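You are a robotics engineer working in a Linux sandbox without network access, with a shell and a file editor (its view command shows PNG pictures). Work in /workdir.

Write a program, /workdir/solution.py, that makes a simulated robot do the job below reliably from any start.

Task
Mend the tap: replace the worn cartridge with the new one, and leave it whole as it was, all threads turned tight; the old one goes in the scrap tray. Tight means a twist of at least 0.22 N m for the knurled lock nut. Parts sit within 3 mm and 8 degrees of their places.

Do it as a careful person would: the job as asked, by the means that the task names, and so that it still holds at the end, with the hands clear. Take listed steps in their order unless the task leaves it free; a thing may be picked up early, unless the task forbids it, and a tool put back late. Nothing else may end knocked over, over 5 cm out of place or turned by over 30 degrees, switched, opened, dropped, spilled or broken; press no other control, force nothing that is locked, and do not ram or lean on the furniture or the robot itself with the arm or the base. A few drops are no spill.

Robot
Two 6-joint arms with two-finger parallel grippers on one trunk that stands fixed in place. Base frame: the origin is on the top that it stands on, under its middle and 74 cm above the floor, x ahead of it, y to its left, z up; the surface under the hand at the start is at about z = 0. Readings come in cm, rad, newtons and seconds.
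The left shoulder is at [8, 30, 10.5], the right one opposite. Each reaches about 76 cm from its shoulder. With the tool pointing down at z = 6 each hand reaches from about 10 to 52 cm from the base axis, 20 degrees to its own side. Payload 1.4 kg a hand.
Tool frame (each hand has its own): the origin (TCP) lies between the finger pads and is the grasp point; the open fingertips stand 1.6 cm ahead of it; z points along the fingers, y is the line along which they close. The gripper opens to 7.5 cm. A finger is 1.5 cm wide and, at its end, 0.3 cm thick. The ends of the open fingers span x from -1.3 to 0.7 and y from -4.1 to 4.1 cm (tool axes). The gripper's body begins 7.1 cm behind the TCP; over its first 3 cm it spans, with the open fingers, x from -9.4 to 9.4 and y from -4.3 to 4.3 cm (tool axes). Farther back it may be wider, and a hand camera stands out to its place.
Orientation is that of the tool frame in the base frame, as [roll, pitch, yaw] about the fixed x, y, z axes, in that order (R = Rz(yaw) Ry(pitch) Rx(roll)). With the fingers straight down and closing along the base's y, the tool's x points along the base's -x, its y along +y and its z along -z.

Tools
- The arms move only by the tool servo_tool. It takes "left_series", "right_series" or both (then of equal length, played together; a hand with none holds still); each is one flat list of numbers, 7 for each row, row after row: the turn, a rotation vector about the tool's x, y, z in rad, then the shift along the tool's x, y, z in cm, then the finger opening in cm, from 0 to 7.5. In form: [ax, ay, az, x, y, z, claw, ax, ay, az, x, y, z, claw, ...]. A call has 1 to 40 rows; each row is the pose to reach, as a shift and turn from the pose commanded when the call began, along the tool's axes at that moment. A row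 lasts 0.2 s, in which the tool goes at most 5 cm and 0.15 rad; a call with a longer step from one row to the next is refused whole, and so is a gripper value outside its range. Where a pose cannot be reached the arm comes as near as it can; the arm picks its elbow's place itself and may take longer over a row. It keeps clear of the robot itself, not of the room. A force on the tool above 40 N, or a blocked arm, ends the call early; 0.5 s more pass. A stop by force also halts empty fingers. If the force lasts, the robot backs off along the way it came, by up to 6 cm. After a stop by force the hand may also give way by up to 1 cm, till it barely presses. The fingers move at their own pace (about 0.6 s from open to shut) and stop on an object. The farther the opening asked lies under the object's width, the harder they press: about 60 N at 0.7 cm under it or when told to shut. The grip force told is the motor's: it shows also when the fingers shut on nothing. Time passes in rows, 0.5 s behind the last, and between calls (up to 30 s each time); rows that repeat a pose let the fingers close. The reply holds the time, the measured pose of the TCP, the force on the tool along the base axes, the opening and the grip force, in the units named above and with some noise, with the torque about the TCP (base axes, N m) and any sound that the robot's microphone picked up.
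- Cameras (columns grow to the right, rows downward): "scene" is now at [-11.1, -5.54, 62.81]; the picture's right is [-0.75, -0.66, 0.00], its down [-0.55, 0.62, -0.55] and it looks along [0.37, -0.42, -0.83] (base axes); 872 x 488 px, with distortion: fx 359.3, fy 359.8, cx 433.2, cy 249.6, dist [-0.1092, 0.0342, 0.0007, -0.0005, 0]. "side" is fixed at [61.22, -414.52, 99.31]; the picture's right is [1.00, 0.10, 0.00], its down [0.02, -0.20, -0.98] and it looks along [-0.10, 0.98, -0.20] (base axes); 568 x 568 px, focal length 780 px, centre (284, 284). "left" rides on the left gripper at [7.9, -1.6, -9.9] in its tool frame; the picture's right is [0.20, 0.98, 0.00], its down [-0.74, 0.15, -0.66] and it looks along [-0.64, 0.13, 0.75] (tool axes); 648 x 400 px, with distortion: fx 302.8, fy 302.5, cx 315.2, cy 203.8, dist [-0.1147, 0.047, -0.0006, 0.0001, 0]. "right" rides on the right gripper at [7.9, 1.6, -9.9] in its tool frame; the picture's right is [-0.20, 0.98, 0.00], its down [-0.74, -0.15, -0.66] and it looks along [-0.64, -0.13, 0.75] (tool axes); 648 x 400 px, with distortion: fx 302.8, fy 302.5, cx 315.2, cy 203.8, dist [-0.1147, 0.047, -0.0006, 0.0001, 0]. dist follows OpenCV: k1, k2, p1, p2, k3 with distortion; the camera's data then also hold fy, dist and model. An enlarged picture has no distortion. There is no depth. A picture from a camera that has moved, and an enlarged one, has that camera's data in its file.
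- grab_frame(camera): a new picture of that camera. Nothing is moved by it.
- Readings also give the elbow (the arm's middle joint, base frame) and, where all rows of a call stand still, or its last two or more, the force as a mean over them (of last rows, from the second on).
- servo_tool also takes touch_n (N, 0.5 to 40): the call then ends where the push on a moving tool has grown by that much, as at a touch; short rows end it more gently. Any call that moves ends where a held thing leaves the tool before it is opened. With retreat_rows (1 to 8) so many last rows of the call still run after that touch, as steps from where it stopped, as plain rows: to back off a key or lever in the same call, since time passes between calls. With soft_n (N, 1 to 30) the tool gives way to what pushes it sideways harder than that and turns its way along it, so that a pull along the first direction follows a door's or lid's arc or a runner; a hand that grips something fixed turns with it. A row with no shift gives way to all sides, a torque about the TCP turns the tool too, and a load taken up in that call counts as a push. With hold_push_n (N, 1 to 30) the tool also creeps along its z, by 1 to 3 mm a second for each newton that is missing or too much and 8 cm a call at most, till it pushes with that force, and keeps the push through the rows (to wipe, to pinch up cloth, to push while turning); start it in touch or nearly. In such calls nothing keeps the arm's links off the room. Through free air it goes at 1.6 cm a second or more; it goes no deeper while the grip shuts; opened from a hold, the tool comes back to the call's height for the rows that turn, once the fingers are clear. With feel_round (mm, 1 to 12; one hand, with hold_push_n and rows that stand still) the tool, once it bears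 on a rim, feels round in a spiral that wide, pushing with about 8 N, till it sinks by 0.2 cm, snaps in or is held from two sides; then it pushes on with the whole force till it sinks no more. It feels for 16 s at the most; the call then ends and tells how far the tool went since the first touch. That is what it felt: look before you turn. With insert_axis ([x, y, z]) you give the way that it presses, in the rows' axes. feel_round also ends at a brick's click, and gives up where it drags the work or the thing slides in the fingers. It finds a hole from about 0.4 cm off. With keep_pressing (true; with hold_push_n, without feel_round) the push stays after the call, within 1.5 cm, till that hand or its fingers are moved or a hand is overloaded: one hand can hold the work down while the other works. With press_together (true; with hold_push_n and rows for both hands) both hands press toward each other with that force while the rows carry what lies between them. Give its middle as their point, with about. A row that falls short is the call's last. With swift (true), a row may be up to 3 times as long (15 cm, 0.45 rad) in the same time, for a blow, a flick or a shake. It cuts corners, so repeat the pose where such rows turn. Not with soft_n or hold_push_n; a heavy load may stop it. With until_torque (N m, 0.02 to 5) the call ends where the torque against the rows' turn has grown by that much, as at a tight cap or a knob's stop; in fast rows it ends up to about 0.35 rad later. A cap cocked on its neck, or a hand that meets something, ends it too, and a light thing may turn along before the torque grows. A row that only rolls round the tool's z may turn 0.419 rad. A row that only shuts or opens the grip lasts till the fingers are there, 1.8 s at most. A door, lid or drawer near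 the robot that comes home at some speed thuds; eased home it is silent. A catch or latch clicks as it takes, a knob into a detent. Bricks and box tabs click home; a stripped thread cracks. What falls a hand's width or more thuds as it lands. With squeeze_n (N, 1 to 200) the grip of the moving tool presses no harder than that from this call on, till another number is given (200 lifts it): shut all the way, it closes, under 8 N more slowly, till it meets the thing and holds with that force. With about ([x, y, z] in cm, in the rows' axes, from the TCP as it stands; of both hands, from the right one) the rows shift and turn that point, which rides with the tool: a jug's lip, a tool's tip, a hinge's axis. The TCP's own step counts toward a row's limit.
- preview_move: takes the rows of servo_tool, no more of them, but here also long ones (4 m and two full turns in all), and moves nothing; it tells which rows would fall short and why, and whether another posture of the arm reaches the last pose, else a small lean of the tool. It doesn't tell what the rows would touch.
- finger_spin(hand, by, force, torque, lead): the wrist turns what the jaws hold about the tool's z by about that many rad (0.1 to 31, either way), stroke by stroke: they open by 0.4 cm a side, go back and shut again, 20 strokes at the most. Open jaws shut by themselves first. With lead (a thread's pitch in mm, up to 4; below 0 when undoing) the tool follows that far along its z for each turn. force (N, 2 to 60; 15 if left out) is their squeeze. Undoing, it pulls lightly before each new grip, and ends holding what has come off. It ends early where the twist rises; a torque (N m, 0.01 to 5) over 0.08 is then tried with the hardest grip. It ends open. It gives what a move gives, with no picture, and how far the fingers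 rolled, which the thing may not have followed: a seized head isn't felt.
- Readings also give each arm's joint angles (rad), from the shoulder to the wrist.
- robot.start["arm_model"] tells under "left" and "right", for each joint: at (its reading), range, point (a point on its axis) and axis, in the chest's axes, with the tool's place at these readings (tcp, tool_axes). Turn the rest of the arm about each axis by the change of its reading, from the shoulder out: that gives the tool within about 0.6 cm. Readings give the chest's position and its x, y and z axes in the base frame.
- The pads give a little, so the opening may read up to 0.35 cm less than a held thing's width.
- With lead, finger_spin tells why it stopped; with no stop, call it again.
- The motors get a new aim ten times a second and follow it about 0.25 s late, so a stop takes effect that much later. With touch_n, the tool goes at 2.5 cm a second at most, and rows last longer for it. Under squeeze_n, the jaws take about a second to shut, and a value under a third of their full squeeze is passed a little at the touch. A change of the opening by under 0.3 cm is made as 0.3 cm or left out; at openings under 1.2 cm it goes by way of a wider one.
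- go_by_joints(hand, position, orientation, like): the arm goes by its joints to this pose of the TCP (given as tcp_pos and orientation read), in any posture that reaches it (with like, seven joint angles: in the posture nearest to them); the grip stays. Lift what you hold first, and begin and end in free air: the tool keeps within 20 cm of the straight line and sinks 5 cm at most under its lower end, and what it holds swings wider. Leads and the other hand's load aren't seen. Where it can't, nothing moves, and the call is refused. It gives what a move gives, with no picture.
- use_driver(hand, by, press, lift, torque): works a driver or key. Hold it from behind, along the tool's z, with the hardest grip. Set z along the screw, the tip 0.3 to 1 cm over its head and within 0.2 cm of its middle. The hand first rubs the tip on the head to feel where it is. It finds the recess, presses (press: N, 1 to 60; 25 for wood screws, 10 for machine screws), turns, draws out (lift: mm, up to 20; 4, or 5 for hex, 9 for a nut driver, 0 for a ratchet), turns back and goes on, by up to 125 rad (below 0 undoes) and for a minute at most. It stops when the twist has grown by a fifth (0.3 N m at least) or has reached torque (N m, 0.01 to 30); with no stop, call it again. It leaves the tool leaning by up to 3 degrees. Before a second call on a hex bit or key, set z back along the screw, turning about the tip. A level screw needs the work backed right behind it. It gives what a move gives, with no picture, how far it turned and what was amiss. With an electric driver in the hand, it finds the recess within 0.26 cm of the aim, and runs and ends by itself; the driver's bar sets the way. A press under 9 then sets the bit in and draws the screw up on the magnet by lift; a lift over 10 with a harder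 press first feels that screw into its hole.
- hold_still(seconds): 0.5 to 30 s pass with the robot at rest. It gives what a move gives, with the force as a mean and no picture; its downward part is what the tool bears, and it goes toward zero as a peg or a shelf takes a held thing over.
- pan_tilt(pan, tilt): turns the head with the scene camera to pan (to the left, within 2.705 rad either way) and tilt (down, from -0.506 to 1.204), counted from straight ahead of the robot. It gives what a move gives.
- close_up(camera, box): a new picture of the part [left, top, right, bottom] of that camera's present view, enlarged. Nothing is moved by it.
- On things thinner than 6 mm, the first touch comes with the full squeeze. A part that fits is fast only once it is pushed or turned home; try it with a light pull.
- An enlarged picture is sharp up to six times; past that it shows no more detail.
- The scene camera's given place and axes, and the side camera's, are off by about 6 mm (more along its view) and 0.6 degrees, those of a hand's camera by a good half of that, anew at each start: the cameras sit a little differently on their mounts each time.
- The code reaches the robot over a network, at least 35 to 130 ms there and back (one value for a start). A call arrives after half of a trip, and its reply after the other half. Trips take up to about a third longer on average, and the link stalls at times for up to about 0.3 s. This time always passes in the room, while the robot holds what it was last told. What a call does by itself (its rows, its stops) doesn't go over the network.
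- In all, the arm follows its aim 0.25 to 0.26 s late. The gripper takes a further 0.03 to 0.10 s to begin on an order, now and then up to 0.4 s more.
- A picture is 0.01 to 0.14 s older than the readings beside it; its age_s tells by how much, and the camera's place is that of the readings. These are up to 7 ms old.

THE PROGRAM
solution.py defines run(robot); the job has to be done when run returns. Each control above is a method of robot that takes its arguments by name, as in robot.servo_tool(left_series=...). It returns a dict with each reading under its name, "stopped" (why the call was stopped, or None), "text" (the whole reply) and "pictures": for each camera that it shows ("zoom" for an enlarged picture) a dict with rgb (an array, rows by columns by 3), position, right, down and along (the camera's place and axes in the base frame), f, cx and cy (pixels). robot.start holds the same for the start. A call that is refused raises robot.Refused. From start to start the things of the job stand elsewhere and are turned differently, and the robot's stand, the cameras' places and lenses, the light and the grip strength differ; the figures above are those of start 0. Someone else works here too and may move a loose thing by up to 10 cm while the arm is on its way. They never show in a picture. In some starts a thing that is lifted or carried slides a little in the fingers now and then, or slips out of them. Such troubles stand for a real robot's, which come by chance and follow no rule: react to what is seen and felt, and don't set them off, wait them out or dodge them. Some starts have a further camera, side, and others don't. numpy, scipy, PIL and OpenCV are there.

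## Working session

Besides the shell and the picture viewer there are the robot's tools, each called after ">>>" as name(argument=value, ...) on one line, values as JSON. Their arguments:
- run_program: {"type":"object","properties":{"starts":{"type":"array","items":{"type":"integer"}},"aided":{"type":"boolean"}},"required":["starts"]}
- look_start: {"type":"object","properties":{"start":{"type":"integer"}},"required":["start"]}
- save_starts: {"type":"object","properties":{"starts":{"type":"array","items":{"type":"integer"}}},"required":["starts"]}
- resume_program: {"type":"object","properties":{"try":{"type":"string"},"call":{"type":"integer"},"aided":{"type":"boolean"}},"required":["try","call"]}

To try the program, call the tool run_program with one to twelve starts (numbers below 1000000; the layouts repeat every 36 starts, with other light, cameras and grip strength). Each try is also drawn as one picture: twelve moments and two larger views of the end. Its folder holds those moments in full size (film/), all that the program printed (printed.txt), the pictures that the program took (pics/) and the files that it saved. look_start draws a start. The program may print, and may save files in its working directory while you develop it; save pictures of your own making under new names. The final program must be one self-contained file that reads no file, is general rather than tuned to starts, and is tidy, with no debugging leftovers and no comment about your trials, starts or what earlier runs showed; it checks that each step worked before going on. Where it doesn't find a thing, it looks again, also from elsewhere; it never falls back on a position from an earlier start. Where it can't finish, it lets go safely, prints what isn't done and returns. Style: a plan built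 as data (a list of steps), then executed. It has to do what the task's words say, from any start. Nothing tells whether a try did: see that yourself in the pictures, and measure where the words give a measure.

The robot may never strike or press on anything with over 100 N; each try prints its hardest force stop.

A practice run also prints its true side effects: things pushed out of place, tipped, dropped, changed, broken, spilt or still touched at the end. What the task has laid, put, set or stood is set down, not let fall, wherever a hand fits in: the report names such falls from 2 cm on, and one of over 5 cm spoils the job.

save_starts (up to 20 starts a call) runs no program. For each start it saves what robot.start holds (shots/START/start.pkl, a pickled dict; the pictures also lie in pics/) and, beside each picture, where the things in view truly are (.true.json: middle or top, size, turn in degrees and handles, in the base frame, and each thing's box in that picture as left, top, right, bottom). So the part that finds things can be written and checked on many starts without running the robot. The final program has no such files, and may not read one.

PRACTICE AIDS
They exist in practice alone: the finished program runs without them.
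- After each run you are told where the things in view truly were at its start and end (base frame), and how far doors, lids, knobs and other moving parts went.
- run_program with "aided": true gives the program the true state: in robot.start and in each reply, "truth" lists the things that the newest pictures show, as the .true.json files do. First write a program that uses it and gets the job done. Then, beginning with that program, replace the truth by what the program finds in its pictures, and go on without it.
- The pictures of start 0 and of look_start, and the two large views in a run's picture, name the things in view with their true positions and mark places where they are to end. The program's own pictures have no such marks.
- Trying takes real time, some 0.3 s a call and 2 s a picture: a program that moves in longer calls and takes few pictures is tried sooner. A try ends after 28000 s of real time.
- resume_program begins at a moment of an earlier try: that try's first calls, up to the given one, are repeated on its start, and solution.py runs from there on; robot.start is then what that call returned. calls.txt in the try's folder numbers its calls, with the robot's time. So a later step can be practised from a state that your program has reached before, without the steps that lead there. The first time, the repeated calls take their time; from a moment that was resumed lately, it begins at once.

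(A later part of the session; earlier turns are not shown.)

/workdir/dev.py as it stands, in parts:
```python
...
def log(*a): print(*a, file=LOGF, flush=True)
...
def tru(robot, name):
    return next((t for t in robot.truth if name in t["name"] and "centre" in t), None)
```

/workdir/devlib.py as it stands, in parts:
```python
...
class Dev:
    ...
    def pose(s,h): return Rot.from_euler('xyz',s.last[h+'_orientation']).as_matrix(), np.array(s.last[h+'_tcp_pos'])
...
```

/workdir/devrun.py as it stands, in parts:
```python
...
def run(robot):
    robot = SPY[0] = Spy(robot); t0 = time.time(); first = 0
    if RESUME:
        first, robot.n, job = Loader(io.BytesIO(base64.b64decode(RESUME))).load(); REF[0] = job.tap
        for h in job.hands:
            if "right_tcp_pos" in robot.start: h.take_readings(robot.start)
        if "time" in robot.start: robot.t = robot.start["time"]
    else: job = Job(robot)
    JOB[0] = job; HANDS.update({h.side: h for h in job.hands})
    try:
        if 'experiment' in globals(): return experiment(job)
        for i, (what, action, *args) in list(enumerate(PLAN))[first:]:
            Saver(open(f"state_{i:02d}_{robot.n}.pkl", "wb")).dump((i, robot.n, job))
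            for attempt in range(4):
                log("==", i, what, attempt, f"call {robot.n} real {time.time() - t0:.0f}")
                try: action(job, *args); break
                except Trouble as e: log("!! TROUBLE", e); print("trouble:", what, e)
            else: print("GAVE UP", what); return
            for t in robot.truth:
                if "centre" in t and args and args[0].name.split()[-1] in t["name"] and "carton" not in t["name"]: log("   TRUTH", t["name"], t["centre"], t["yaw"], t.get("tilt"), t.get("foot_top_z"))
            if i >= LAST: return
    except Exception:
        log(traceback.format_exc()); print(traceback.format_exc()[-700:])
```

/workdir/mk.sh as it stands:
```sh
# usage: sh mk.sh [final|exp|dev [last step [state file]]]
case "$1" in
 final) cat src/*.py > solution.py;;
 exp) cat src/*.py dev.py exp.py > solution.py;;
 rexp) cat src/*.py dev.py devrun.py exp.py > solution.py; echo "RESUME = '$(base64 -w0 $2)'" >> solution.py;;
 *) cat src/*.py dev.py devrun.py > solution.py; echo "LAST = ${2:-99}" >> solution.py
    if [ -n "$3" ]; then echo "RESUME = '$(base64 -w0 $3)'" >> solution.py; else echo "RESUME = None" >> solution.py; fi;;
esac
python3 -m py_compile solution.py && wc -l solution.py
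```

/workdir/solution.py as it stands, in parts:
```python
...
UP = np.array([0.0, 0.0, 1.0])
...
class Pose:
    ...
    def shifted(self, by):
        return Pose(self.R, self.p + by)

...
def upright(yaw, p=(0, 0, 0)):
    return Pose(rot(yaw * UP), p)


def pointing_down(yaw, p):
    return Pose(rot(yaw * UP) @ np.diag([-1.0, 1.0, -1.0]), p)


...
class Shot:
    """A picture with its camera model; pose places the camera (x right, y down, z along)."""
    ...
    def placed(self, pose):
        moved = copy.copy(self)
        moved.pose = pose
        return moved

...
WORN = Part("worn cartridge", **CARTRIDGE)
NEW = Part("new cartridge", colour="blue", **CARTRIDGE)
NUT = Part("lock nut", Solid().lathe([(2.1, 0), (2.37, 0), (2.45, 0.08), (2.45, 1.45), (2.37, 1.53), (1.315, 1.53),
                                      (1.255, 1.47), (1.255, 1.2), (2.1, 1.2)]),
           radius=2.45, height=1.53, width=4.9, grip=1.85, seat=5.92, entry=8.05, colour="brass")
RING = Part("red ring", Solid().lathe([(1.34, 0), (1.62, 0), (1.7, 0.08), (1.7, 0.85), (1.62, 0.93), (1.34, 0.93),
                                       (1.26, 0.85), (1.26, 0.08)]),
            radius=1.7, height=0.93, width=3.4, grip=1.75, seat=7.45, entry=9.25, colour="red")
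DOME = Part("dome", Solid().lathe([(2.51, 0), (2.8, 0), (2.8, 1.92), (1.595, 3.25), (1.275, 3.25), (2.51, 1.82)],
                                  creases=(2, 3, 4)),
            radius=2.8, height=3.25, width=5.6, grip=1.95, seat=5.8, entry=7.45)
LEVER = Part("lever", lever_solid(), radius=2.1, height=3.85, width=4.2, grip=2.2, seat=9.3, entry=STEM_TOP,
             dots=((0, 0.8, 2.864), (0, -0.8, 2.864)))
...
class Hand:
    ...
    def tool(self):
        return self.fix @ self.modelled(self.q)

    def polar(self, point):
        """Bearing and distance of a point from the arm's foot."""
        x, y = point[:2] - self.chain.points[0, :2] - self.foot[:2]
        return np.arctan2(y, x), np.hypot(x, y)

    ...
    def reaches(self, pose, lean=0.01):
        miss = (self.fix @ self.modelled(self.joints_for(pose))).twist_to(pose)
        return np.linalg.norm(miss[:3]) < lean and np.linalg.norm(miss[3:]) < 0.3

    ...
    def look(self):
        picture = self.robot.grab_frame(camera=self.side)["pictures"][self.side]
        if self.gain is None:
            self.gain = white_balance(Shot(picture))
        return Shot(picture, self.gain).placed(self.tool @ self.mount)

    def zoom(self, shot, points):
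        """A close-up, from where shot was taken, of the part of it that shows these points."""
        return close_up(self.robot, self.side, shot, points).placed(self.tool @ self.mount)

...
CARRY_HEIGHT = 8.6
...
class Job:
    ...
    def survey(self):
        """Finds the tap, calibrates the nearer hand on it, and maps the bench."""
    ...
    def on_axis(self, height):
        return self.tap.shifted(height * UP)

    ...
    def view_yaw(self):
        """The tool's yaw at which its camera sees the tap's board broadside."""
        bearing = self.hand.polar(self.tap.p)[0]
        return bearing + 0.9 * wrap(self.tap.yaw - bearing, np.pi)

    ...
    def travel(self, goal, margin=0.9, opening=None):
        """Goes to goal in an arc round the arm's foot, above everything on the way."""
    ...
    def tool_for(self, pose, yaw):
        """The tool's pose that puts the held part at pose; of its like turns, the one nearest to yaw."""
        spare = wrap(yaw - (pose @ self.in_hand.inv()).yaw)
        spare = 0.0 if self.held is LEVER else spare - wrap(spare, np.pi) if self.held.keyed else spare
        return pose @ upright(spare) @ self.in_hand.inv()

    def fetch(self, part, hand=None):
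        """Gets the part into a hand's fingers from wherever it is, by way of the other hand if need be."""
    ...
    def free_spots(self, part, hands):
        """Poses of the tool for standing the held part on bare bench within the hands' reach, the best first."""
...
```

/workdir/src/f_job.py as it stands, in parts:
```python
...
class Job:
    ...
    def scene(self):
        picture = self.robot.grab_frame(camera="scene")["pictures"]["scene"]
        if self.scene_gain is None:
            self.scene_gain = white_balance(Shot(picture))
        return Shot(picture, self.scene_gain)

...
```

View /workdir/runs/020_start13/film.png

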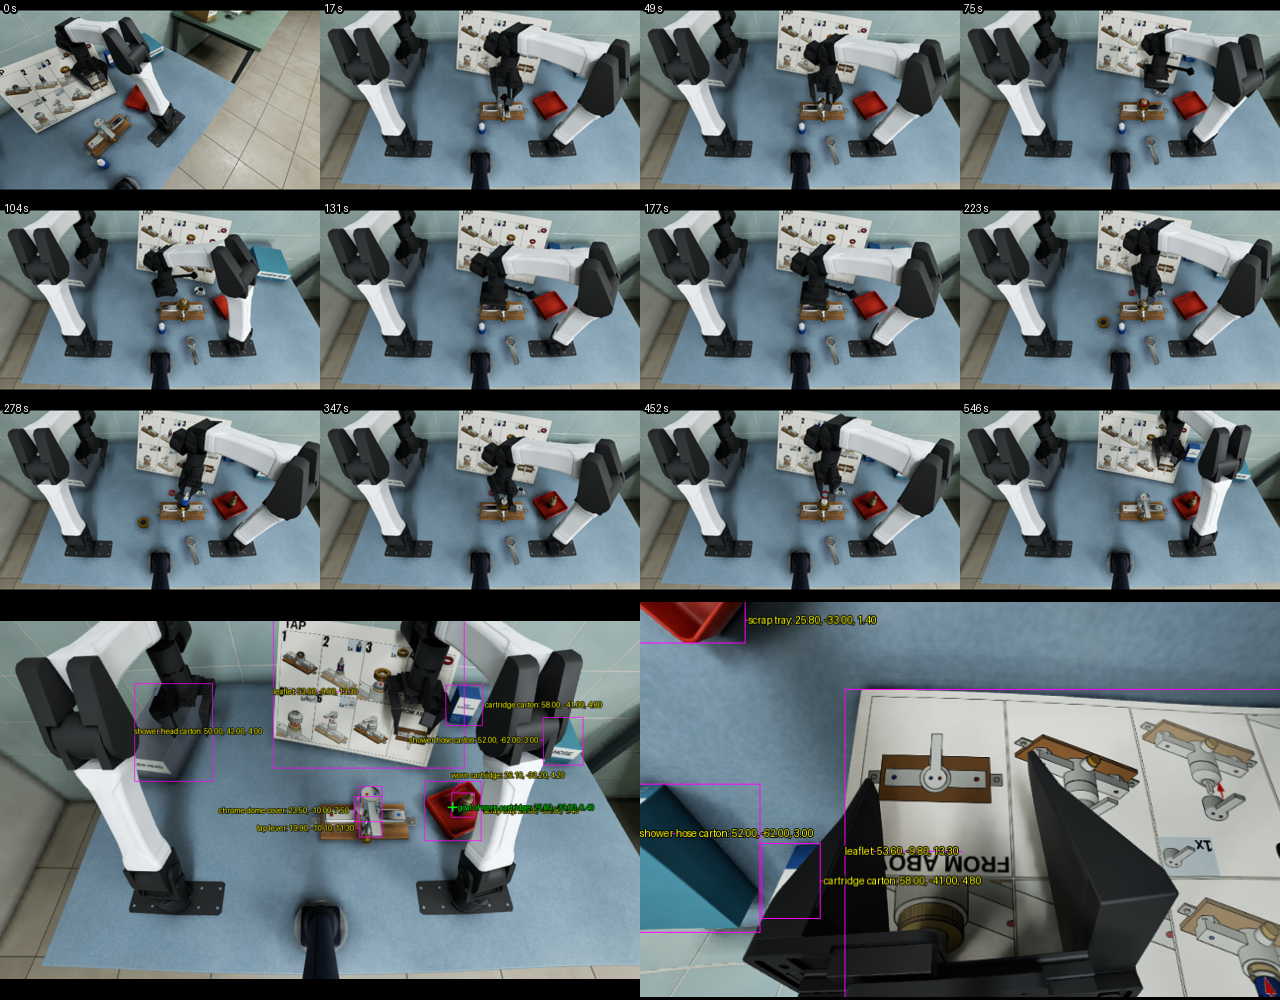

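View /workdir/runs/020_start19/film.png

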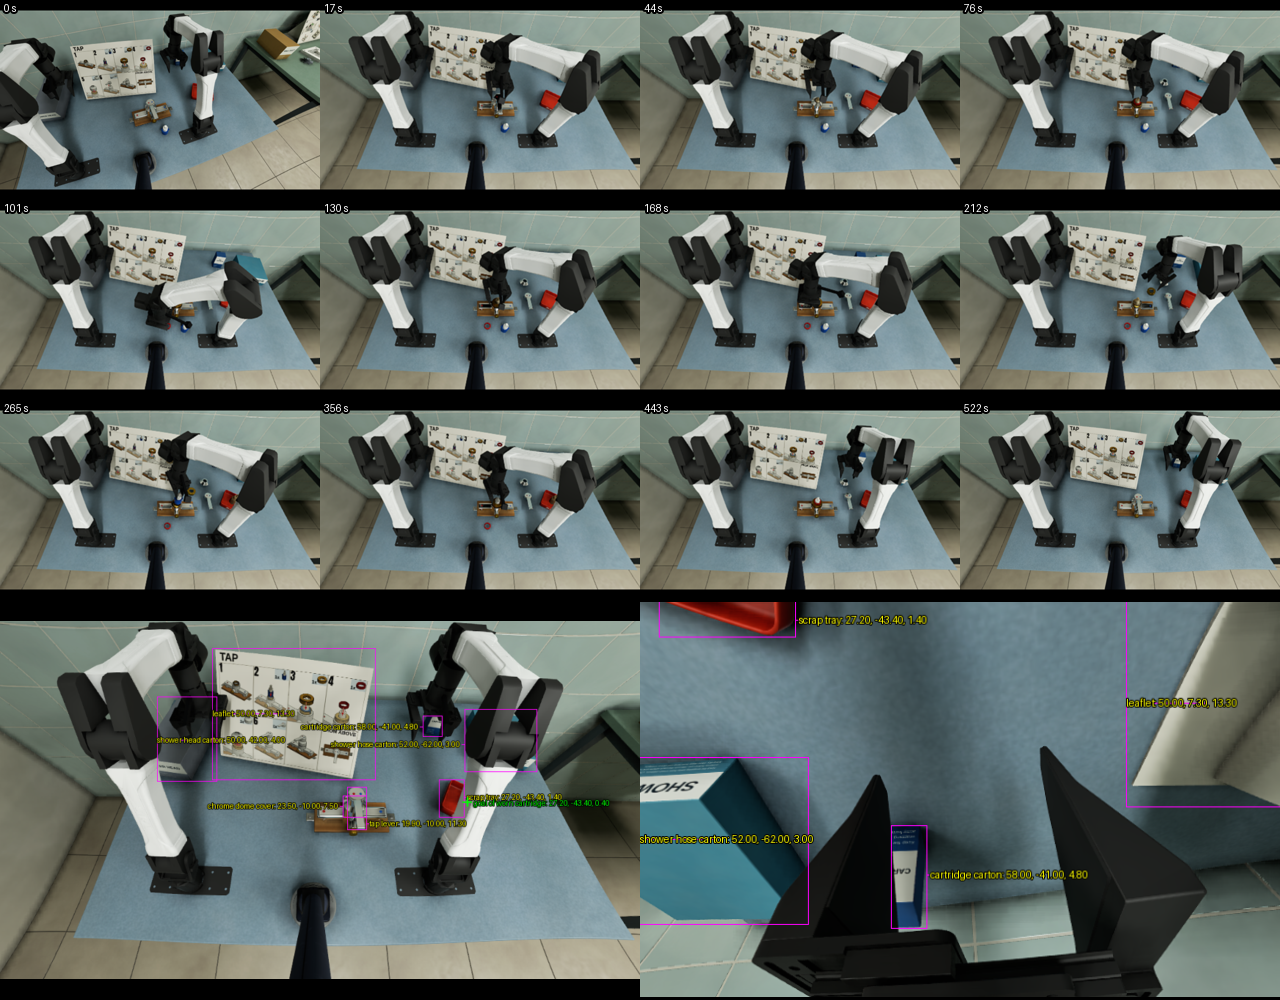

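```bash
cd /workdir && python3 - <<'E'
import json,glob
for s in (0,13,19):
    f=glob.glob(f'shots/{s}/pics/*scene.true.json') or glob.glob(f'shots/{s}/**/*scene*.true.json',recursive=True)
    j=json.load(open(f[0])); 
    for t in (j if isinstance(j,list) else j.get('things',j)):
        if s==0 or 'leaf' in str(t): print(s,t)
E
grep -n "^[0-9]* t" runs/020_start19/log.txt | awk -F'[][]' '{split($2,a," "); if (a[1]>6) print}' | cut -c1-150 | head -70
```

```text
0 {'name': 'new cartridge', 'centre': [33.4, -18.2, 3.8], 'size': [4.1, 3.5, 7.6], 'yaw': 48.0, 'tilt': 0, 'foot_top_z': [0.0, 7.6], 'box': [293, 237, 317, 268]}
0 {'name': 'chrome dome cover', 'centre': [23.5, -10.0, 7.5], 'size': [5.6, 5.6, 3.3], 'yaw': -90.0, 'tilt': 0, 'foot_top_z': [5.8, 9.1], 'box': [277, 285, 313, 320]}
0 {'name': 'tap lever', 'centre': [19.9, -10.0, 11.3], 'size': [4.2, 11.4, 3.8], 'yaw': -90.0, 'tilt': 0, 'foot_top_z': [9.3, 13.2], 'box': [272, 277, 324, 327]}
0 {'name': 'scrap tray', 'top': [28.3, -34.1, 0.4], 'size': [12.0, 10.0], 'yaw': -109.0}
0 {'name': 'scrap tray', 'centre': [28.3, -34.1, 1.4], 'size': [13.0, 11.0, 2.8], 'yaw': -109.0, 'tilt': 0, 'foot_top_z': [0.0, 2.8], 'box': [343, 195, 405, 256]}
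0 {'name': 'shower head carton', 'centre': [50.0, 42.0, 4.0], 'size': [14.0, 27.0, 8.0], 'yaw': -99.0, 'tilt': 0, 'foot_top_z': [0.0, 8.0], 'box': [-30, 340, 19, 509]}
0 {'name': 'cartridge carton', 'centre': [58.0, -41.0, 4.8], 'size': [6.0, 5.0, 9.5], 'yaw': -99.0, 'tilt': 0, 'foot_top_z': [0.0, 9.5], 'box': [304, 111, 327, 161]}
0 {'name': 'leaflet', 'centre': [53.1, 3.1, 13.3], 'size': [42.0, 19.3, 26.5], 'yaw': -79.0, 'tilt': 0, 'foot_top_z': [0.0, 26.5], 'box': [-21, 95, 276, 390]}
0 {'name': 'shower hose carton', 'centre': [52.0, -62.0, 3.0], 'size': [17.0, 20.0, 6.0], 'yaw': -99.0, 'tilt': 0, 'foot_top_z': [0.0, 6.0], 'box': [364, 87, 441, 140]}
13 {'name': 'leaflet', 'centre': [53.5, -9.7, 13.3], 'size': [42.0, 19.3, 26.5], 'yaw': -105.0, 'tilt': 0, 'foot_top_z': [0.0, 26.5], 'box': [-17, 85, 319, 339]}
19 {'name': 'leaflet', 'centre': [50.0, 1.8, 13.3], 'size': [42.0, 19.3, 26.5], 'yaw': -101.0, 'tilt': 0, 'foot_top_z': [0.0, 26.5], 'box': [187, 78, 425, 244]}
4:4 t5 n13 [26.86 -8.25 16.5 ] yaw0.09 tilt [0.1 0.4] F [4.8 3.4 1.8] Tz 0.06 w 7.5 0.0   
22:22 t28 n11 [  6.82 -19.06  10.68] yaw0.02 tilt [-0.4 -0.3] F [ 3.4  1.4 -0.1] Tz -0.07 w 4.12 41.2   
24:25 t32 n16 [  6.79 -18.96   3.82] yaw0.03 tilt [-1.  -0.4] F [-0.1  0.2  0.4] Tz -0.03 w 4.12 41.1 {'touch_n': 11}  
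25:26 t36 n21 [  6.85 -18.97   1.96] yaw0.03 tilt [-1.  -0.4] F [-2.3  0.6  0.5] Tz -0.03 w 4.12 40.8 {'touch_n': 6} row 16 : TOUCH; the commanded pos
26:27 t37 n9 [  6.85 -18.97   1.96] yaw0.03 tilt [-1.  -0.4] F [-3.9 -0.3  1.5] Tz -0.02 w 4.12 41.3 {'touch_n': 6} row 3 : TOUCH; the commanded pose 
27:28 t38 n2 [  6.85 -18.97   1.97] yaw0.03 tilt [-1.  -0.4] F [-0.3 -0.6  0. ] Tz -0.01 w 6.2 0.0   
28:29 t40 n9 [  6.93 -19.     7.18] yaw0.03 tilt [-1.2 -0.4] F [ 0.5 -0.4 -2.3] Tz -0.09 w 6.2 0.3   
43:41 t61 n14 [ 17.36 -18.87  10.21] yaw0.02 tilt [-0.4 -0.2] F [4.9 0.3 1.7] Tz -0.03 w 5.46 40.9   
45:44 t64 n15 [ 17.28 -18.69   3.48] yaw0.02 tilt [-0.7 -0.2] F [-0.5  0.2  1.3] Tz 0.0 w 5.46 40.8 {'touch_n': 11}  
46:45 t68 n21 [ 17.32 -18.74   1.87] yaw0.02 tilt [-0.9 -0.2] F [-0.7 -0.5  1.7] Tz 0.02 w 5.46 41.3 {'touch_n': 6} row 15 : TOUCH; the commanded pose
47:46 t69 n9 [ 17.3  -18.81   1.88] yaw0.02 tilt [-0.8 -0.3] F [-1.8  0.3 -0.1] Tz 0.02 w 5.46 41.5 {'touch_n': 6} row 2 : TOUCH; the commanded pose n
48:47 t70 n2 [ 17.39 -18.79   1.92] yaw0.02 tilt [-0.6 -0.1] F [-6.2  0.4 -0.6] Tz -0.04 w 7.47 0.0   
49:48 t73 n10 [ 17.53 -18.75   7.3 ] yaw0.02 tilt [-0.3 -0.2] F [ 5.4  0.3 -1.1] Tz -0.05 w 7.47 0.1   
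115:108 t197 n21 [ 8.58 -6.45 11.29] yaw0.18 tilt [-0.  -0.1] F [-0.2 -0.1  0. ] Tz 0.07 w 4.8 42.2   
116:109 t200 n9 [10.94 -9.96 10.15] yaw-0.86 tilt [-0.5 -0.3] F [ 1.2  0.2 -2. ] Tz 0.04 w 4.8 42.4   
118:112 t204 n16 [ 11.06 -10.03   3.32] yaw-0.87 tilt [-0.8  0.2] F [-0.2  0.8  1.5] Tz 0.06 w 4.8 42.5 {'touch_n': 11}  
119:113 t207 n21 [ 11.06 -10.01   1.51] yaw-0.87 tilt [-0.8  0.4] F [-4.2 -0.3  1.6] Tz -0.03 w 4.8 42.0 {'touch_n': 6} row 16 : TOUCH; the commanded 
120:114 t209 n8 [ 11.05 -10.     1.52] yaw-0.87 tilt [-0.8  0.4] F [0.6 0.2 3. ] Tz -0.01 w 4.8 41.8 {'touch_n': 6} row 4 : TOUCH; the commanded pose 
121:115 t210 n2 [11.06 -9.96  1.52] yaw-0.87 tilt [-0.9  0.5] F [-4.9 -0.7  1.4] Tz -0.01 w 6.91 0.0   
122:116 t212 n10 [11.24 -9.94  7.21] yaw-0.87 tilt [-0.7  0.5] F [ 0.2  1.5 -3.1] Tz 0.0 w 6.91 0.0   
176:165 t282 n11 [ 11.11 -10.05   7.69] yaw0.03 tilt [ 0.1 -0.4] F [1.9 1.7 1. ] Tz -0.05 w 6.88 0.0   
178:168 t283 n1 [ 11.1  -10.1    7.47] yaw0.11 tilt [ 0.1 -0.4] F [ 2.6 -0.5  0.7] Tz -0.05 w 6.88 0.0   
179:169 t284 n4 [ 11.09 -10.14   6.6 ] yaw0.12 tilt [ 0.4 -0.3] F [0.5 0.2 1.4] Tz -0.08 w 6.88 0.1 {'touch_n': 11}  
180:170 t287 n11 [ 11.02 -10.09   2.81] yaw0.13 tilt [ 0.4 -0.3] F [-2.  -1.5  1.5] Tz -0.02 w 6.88 0.1 {'touch_n': 11}  
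182:173 t289 n3 [ 10.9  -10.05   2.25] yaw0.13 tilt [ 0.4 -0.3] F [-0.5 -0.5  2.3] Tz -0.03 w 6.88 0.1 {'touch_n': 8}  
183:174 t290 n2 [10.92 -9.91  1.76] yaw0.13 tilt [ 0.5 -0.3] F [-0.9 -0.8  2.7] Tz -0.03 w 6.88 0.0 {'touch_n': 8}  
184:175 t291 n2 [10.93 -9.88  1.7 ] yaw0.13 tilt [ 0.2 -0.3] F [-4.  -1.9  2.1] Tz 0.0 w 4.84 40.4 {'squeeze_n': 45}  
185:176 t292 n4 [11.05 -9.82  2.78] yaw0.13 tilt [ 0.2 -0.3] F [ 0.   0.3 -3.6] Tz -0.03 w 4.84 40.1   
282:272 t443 n15 [ 17.13 -18.86   7.51] yaw0.02 tilt [-0.4 -0.2] F [-0.9 -0.7  2.3] Tz -0.08 w 7.5 0.1   
284:275 t444 n1 [ 17.16 -18.82   7.5 ] yaw0.02 tilt [-0.3 -0.1] F [-3.  -0.5 -0.9] Tz -0.03 w 7.5 0.1   
285:276 t445 n4 [ 17.07 -18.77   6.58] yaw0.02 tilt [-0.4 -0.1] F [-0.1 -0.2  1.8] Tz 0.0 w 7.5 0.1 {'touch_n': 11}  
286:277 t448 n10 [ 17.21 -18.68   3.05] yaw0.02 tilt [-0.3 -0.1] F [-1.   0.3  2.1] Tz 0.0 w 7.5 0.0 {'touch_n': 11}  
288:280 t449 n3 [ 17.4  -18.66   2.34] yaw0.02 tilt [-0.3 -0.1] F [-1.9 -0.4  2.8] Tz -0.03 w 7.5 0.0 {'touch_n': 8}  
289:281 t450 n2 [ 17.26 -18.66   1.93] yaw0.02 tilt [-0.3 -0.1] F [-0.3 -0.7  1. ] Tz -0.01 w 7.5 0.0 {'touch_n': 8}  
290:282 t452 n2 [ 17.31 -18.59   1.83] yaw0.02 tilt [-0.3 -0.1] F [-6.3 -0.6  0.5] Tz -0.01 w 5.49 41.7 {'squeeze_n': 45}  
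291:283 t453 n4 [ 17.35 -18.54   2.87] yaw0.02 tilt [-0.3 -0.1] F [ 0.7 -1.  -3.5] Tz 0.07 w 5.49 41.4   
314:305 t480 n13 [  6.73 -18.94   7.48] yaw0.02 tilt [-0.4 -0.1] F [-0.2 -0.2  1.9] Tz -0.06 w 6.17 0.0   
316:308 t481 n1 [  6.83 -18.89   7.35] yaw0.02 tilt [-0.5 -0.1] F [-4.4  0.3 -1.3] Tz -0.07 w 6.17 0.0   
317:309 t483 n4 [  7.04 -18.94   6.4 ] yaw0.02 tilt [-0.4 -0.1] F [ 0.6 -0.1  2.8] Tz -0.05 w 6.17 0.1 {'touch_n': 11}  
318:310 t485 n10 [  6.98 -18.99   2.97] yaw0.02 tilt [-0.3 -0.1] F [-0.7  1.3  2.3] Tz -0.05 w 6.17 0.0 {'touch_n': 11}  
320:313 t486 n2 [  6.91 -18.98   2.47] yaw0.02 tilt [-0.4 -0.1] F [-0.8 -0.2  0.9] Tz -0.03 w 6.17 0.0 {'touch_n': 8}  
321:314 t487 n2 [  6.95 -19.05   1.93] yaw0.02 tilt [-0.4 -0.1] F [-2.1  0.2  1.7] Tz -0.05 w 6.17 0.1 {'touch_n': 8}  
322:315 t489 n2 [  6.94 -19.04   1.81] yaw0.02 tilt [-0.4 -0.1] F [ 1.2  0.6 -0.5] Tz 0.02 w 4.12 40.9 {'squeeze_n': 45}  
323:316 t490 n4 [  7.15 -19.04   3.05] yaw0.02 tilt [-0.1 -0.2] F [ 0.4 -0.4 -4.2] Tz 0.01 w 4.12 41.4   
350:342 t522 n14 [ 17.9  -20.65  13.  ] yaw-0.01 tilt [0.8 0.1] F [-7.  -0.3 -3.5] Tz -0.06 w 7.5 0.0   
```

```bash
cd /workdir && python3 - <<'E'
import pickle,numpy as np
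for s in range(20):
    d=pickle.load(open(f'shots/{s}/start.pkl','rb')); print(s,d['left_tcp_pos'],d['right_tcp_pos'],np.round(d['right_orientation'],2),list(d['pictures']))
d=pickle.load(open('shots/0/start.pkl','rb')); print(d['arm_model']['right'])
E
```

```text
0 [39.96, 29.7, 13.02] [39.93, -29.68, 13.07] [3.13 0.01 3.14] ['scene', 'right', 'left', 'side']
1 [39.99, 29.63, 13.03] [39.93, -29.66, 13.08] [3.13 0.01 3.14] ['scene', 'right', 'left', 'side']
2 [39.96, 29.66, 11.46] [39.93, -29.67, 13.08] [3.13 0.01 3.13] ['scene', 'right', 'left', 'side']
3 [39.98, 29.68, 11.68] [39.97, -29.66, 13.08] [3.13 0.01 3.13] ['scene', 'right', 'left']
4 [39.95, 29.62, 13.01] [38.94, -21.9, 13.07] [ 3.13  0.   -3.13] ['scene', 'right', 'left', 'side']
5 [39.99, 29.63, 13.11] [39.93, -29.66, 13.06] [3.13 0.01 3.13] ['scene', 'right', 'left', 'side']
6 [39.99, 29.63, 13.04] [39.91, -29.65, 13.07] [3.14 0.01 3.13] ['scene', 'right', 'left']
7 [39.97, 29.67, 13.02] [39.95, -29.69, 13.06] [3.14 0.01 3.13] ['scene', 'right', 'left', 'side']
8 [39.95, 29.64, 12.09] [39.99, -29.66, 13.07] [3.13 0.01 3.13] ['scene', 'right', 'left', 'side']
9 [39.99, 29.69, 13.03] [39.98, -29.71, 13.06] [3.14 0.01 3.13] ['scene', 'right', 'left']
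10 [39.95, 29.65, 11.48] [39.94, -29.66, 13.06] [3.13 0.01 3.14] ['scene', 'right', 'left', 'side']
11 [39.93, 29.65, 13.02] [39.96, -29.71, 13.07] [3.14 0.01 3.13] ['scene', 'right', 'left', 'side']
12 [39.93, 29.68, 12.12] [39.97, -29.68, 13.06] [3.14 0.01 3.14] ['scene', 'right', 'left', 'side']
13 [39.98, 29.68, 13.26] [38.92, -21.89, 13.06] [ 3.13  0.   -3.13] ['scene', 'right', 'left', 'side']
14 [39.71, 29.66, 13.14] [39.96, -29.68, 13.06] [3.14 0.01 3.14] ['scene', 'right', 'left', 'side']
15 [39.97, 29.67, 12.23] [39.96, -29.69, 13.04] [3.13 0.01 3.14] ['scene', 'right', 'left', 'side']
16 [39.94, 29.67, 13.0] [39.95, -29.68, 13.06] [3.14 0.01 3.13] ['scene', 'right', 'left', 'side']
17 [39.91, 29.66, 13.03] [39.95, -29.7, 13.08] [3.14 0.01 3.13] ['scene', 'right', 'left', 'side']
18 [39.96, 29.64, 13.01] [39.9, -29.7, 13.04] [3.13 0.   3.13] ['scene', 'right', 'left', 'side']
19 [39.94, 29.65, 13.04] [39.98, -29.7, 13.06] [3.14 0.01 3.13] ['scene', 'right', 'left', 'side']
{'at': [0.00419, 0.43389, 0.0, 1.2713, 1.4296, 1.56207, 0.01082], 'range': [[-2.58309, 3.01942], [-1.53589, 2.05949], [0.0, 0.0], [0.03491, 3.05433], [-1.53589, 1.53589], [0.03491, 3.10669], [-2.05949, 2.05949]], 'point': [[6.0, -30.0, -4.09], [8.0, -29.99, 0.0], [8.0, -29.99, 0.0], [19.1, -29.94, 23.96], [44.18, -29.84, 26.62], [48.18, -29.83, 19.25], [44.26, -29.81, 15.69]], 'axis': [[0.0, 0.0, 1.0], [-0.0041, 1.0, 0.0], [0.0, 0.0, 0.0], [-0.0041, 1.0, 0.0], [-0.0041, 1.0, 0.0], [-1.0, -0.0041, -0.0067], [0.0067, 0.0088, -0.9999]], 'slides': [False, False, False, False, False, False, False], 'tcp': [39.94, -29.67, 2.56], 'tool_axes': [[-1.0, 0.0068, -0.0066], [0.0067, 0.9999, 0.0089], [0.0067, 0.0088, -0.9999]]}
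```

```bash
cd /workdir && cp -r src src_v2 && cat > exp.py <<'E'
import random
def experiment(job):
    robot = job.robot; rnd = random.Random(int(abs(robot.start["right_wrist_force"][0] * 1000 + robot.start["left_tcp_pos"][1] * 977)))
    job.survey(); H = job.hand
    def snap(tag, part):
        shot = H.look()
        pickle.dump((robot.n, {k: v for k, v in vars(shot).items() if k not in ("image", "pose")}, (shot.pose.R, shot.pose.p), part.name, (H.tool.R, H.tool.p), H.width, (job.tap.R, job.tap.p), robot.truth), open(f"drop_{robot.n:03d}.pkl", "wb"))
    def scene():
        shot = job.scene()
        pickle.dump((robot.n, {k: v for k, v in vars(shot).items() if k not in ("image", "pose")}, (shot.pose.R, shot.pose.p), [(h.q, h.offsets, h.foot, h.width) for h in job.hands], (job.tap.R, job.tap.p), robot.truth), open(f"scene_{robot.n:03d}.pkl", "wb"))
    scene()
    for part in (LEVER, DOME, RING, NUT, WORN, NEW):
        try:
            job.fetch(part)
            if part is NEW: goal = job.tool_for(job.on_axis(part.entry + 2), job.view_yaw())
            else:
                spots = [t for t in job.free_spots(part, {H})[:60] if H.reaches(t)]
                goal = rnd.choice(spots).shifted(CARRY_HEIGHT * UP)
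            play = H.play
            def dropping(aims, openings, **o):
                k = rnd.randrange(1, len(aims) - 1); aims = aims[:k + 3]
                return play(aims, [0.0] * k + [7.5] * (len(aims) - k), **o)
            H.play = dropping
            try: job.travel(goal)
            except Trouble: pass
            del H.play; H.opening = 7.5; job.held = None; job.loose.pop(part, None); robot.hold_still(seconds=2)
            snap("a", part); scene()
            t = tru(robot, part.name.replace("red ring", "ring"))
            at = H.tool.p * [1, 1, 0]
            if t is None:
                job.travel(pointing_down(0, (28, -32, 16))); scene(); t = tru(robot, part.name.replace("red ring", "ring"))
            log("DROP", part.name, at, t)
            if t:
                c = np.array(t["centre"]) * [1, 1, 0]; print(part.name[:5], np.round(t["centre"] - job.tap.p, 1), t["tilt"], round(np.linalg.norm(c - at), 1), end="; ")
                job.loose[part] = upright(0, c + UP * t["foot_top_z"][0])
                b, r = H.polar(c)
                if 14 < r < 38:
                    for turn in (0.5, -0.4):
                        job.travel(pointing_down(b + turn, c + UP * max(10, t["foot_top_z"][1] + 4) + (rnd.uniform(-2, 2), rnd.uniform(-2, 2), 0)))
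                        snap("b", part)
                        z = H.zoom(Shot.placed(H.look(), H.tool @ H.mount), np.array(t["centre"]) + np.array([(x, y, w) for x in (-1, 1) for y in (-1, 1) for w in (-.6, .6)]) * (max(t["size"]) / 2 + 1))
                        pickle.dump((robot.n, {k: v for k, v in vars(z).items() if k not in ("image", "pose")}, (z.pose.R, z.pose.p), part.name, (H.tool.R, H.tool.p), H.width, (job.tap.R, job.tap.p), robot.truth), open(f"dropz_{robot.n:03d}.pkl", "wb"))
                if np.linalg.norm(c - job.tap.p) < 3.5 and t["foot_top_z"][1] > 8: break
            else: print(part.name[:5], "lost", end="; ")
        except Trouble as e:
            log("!! TROUBLE", e); print("trouble", e); break
E
sh mk.sh dev && cat src/*.py dev.py devrun.py exp.py > solution.py && echo "LAST=99
RESUME=None" >> solution.py && python3 -m py_compile solution.py
```

```text
1652 solution.py
```

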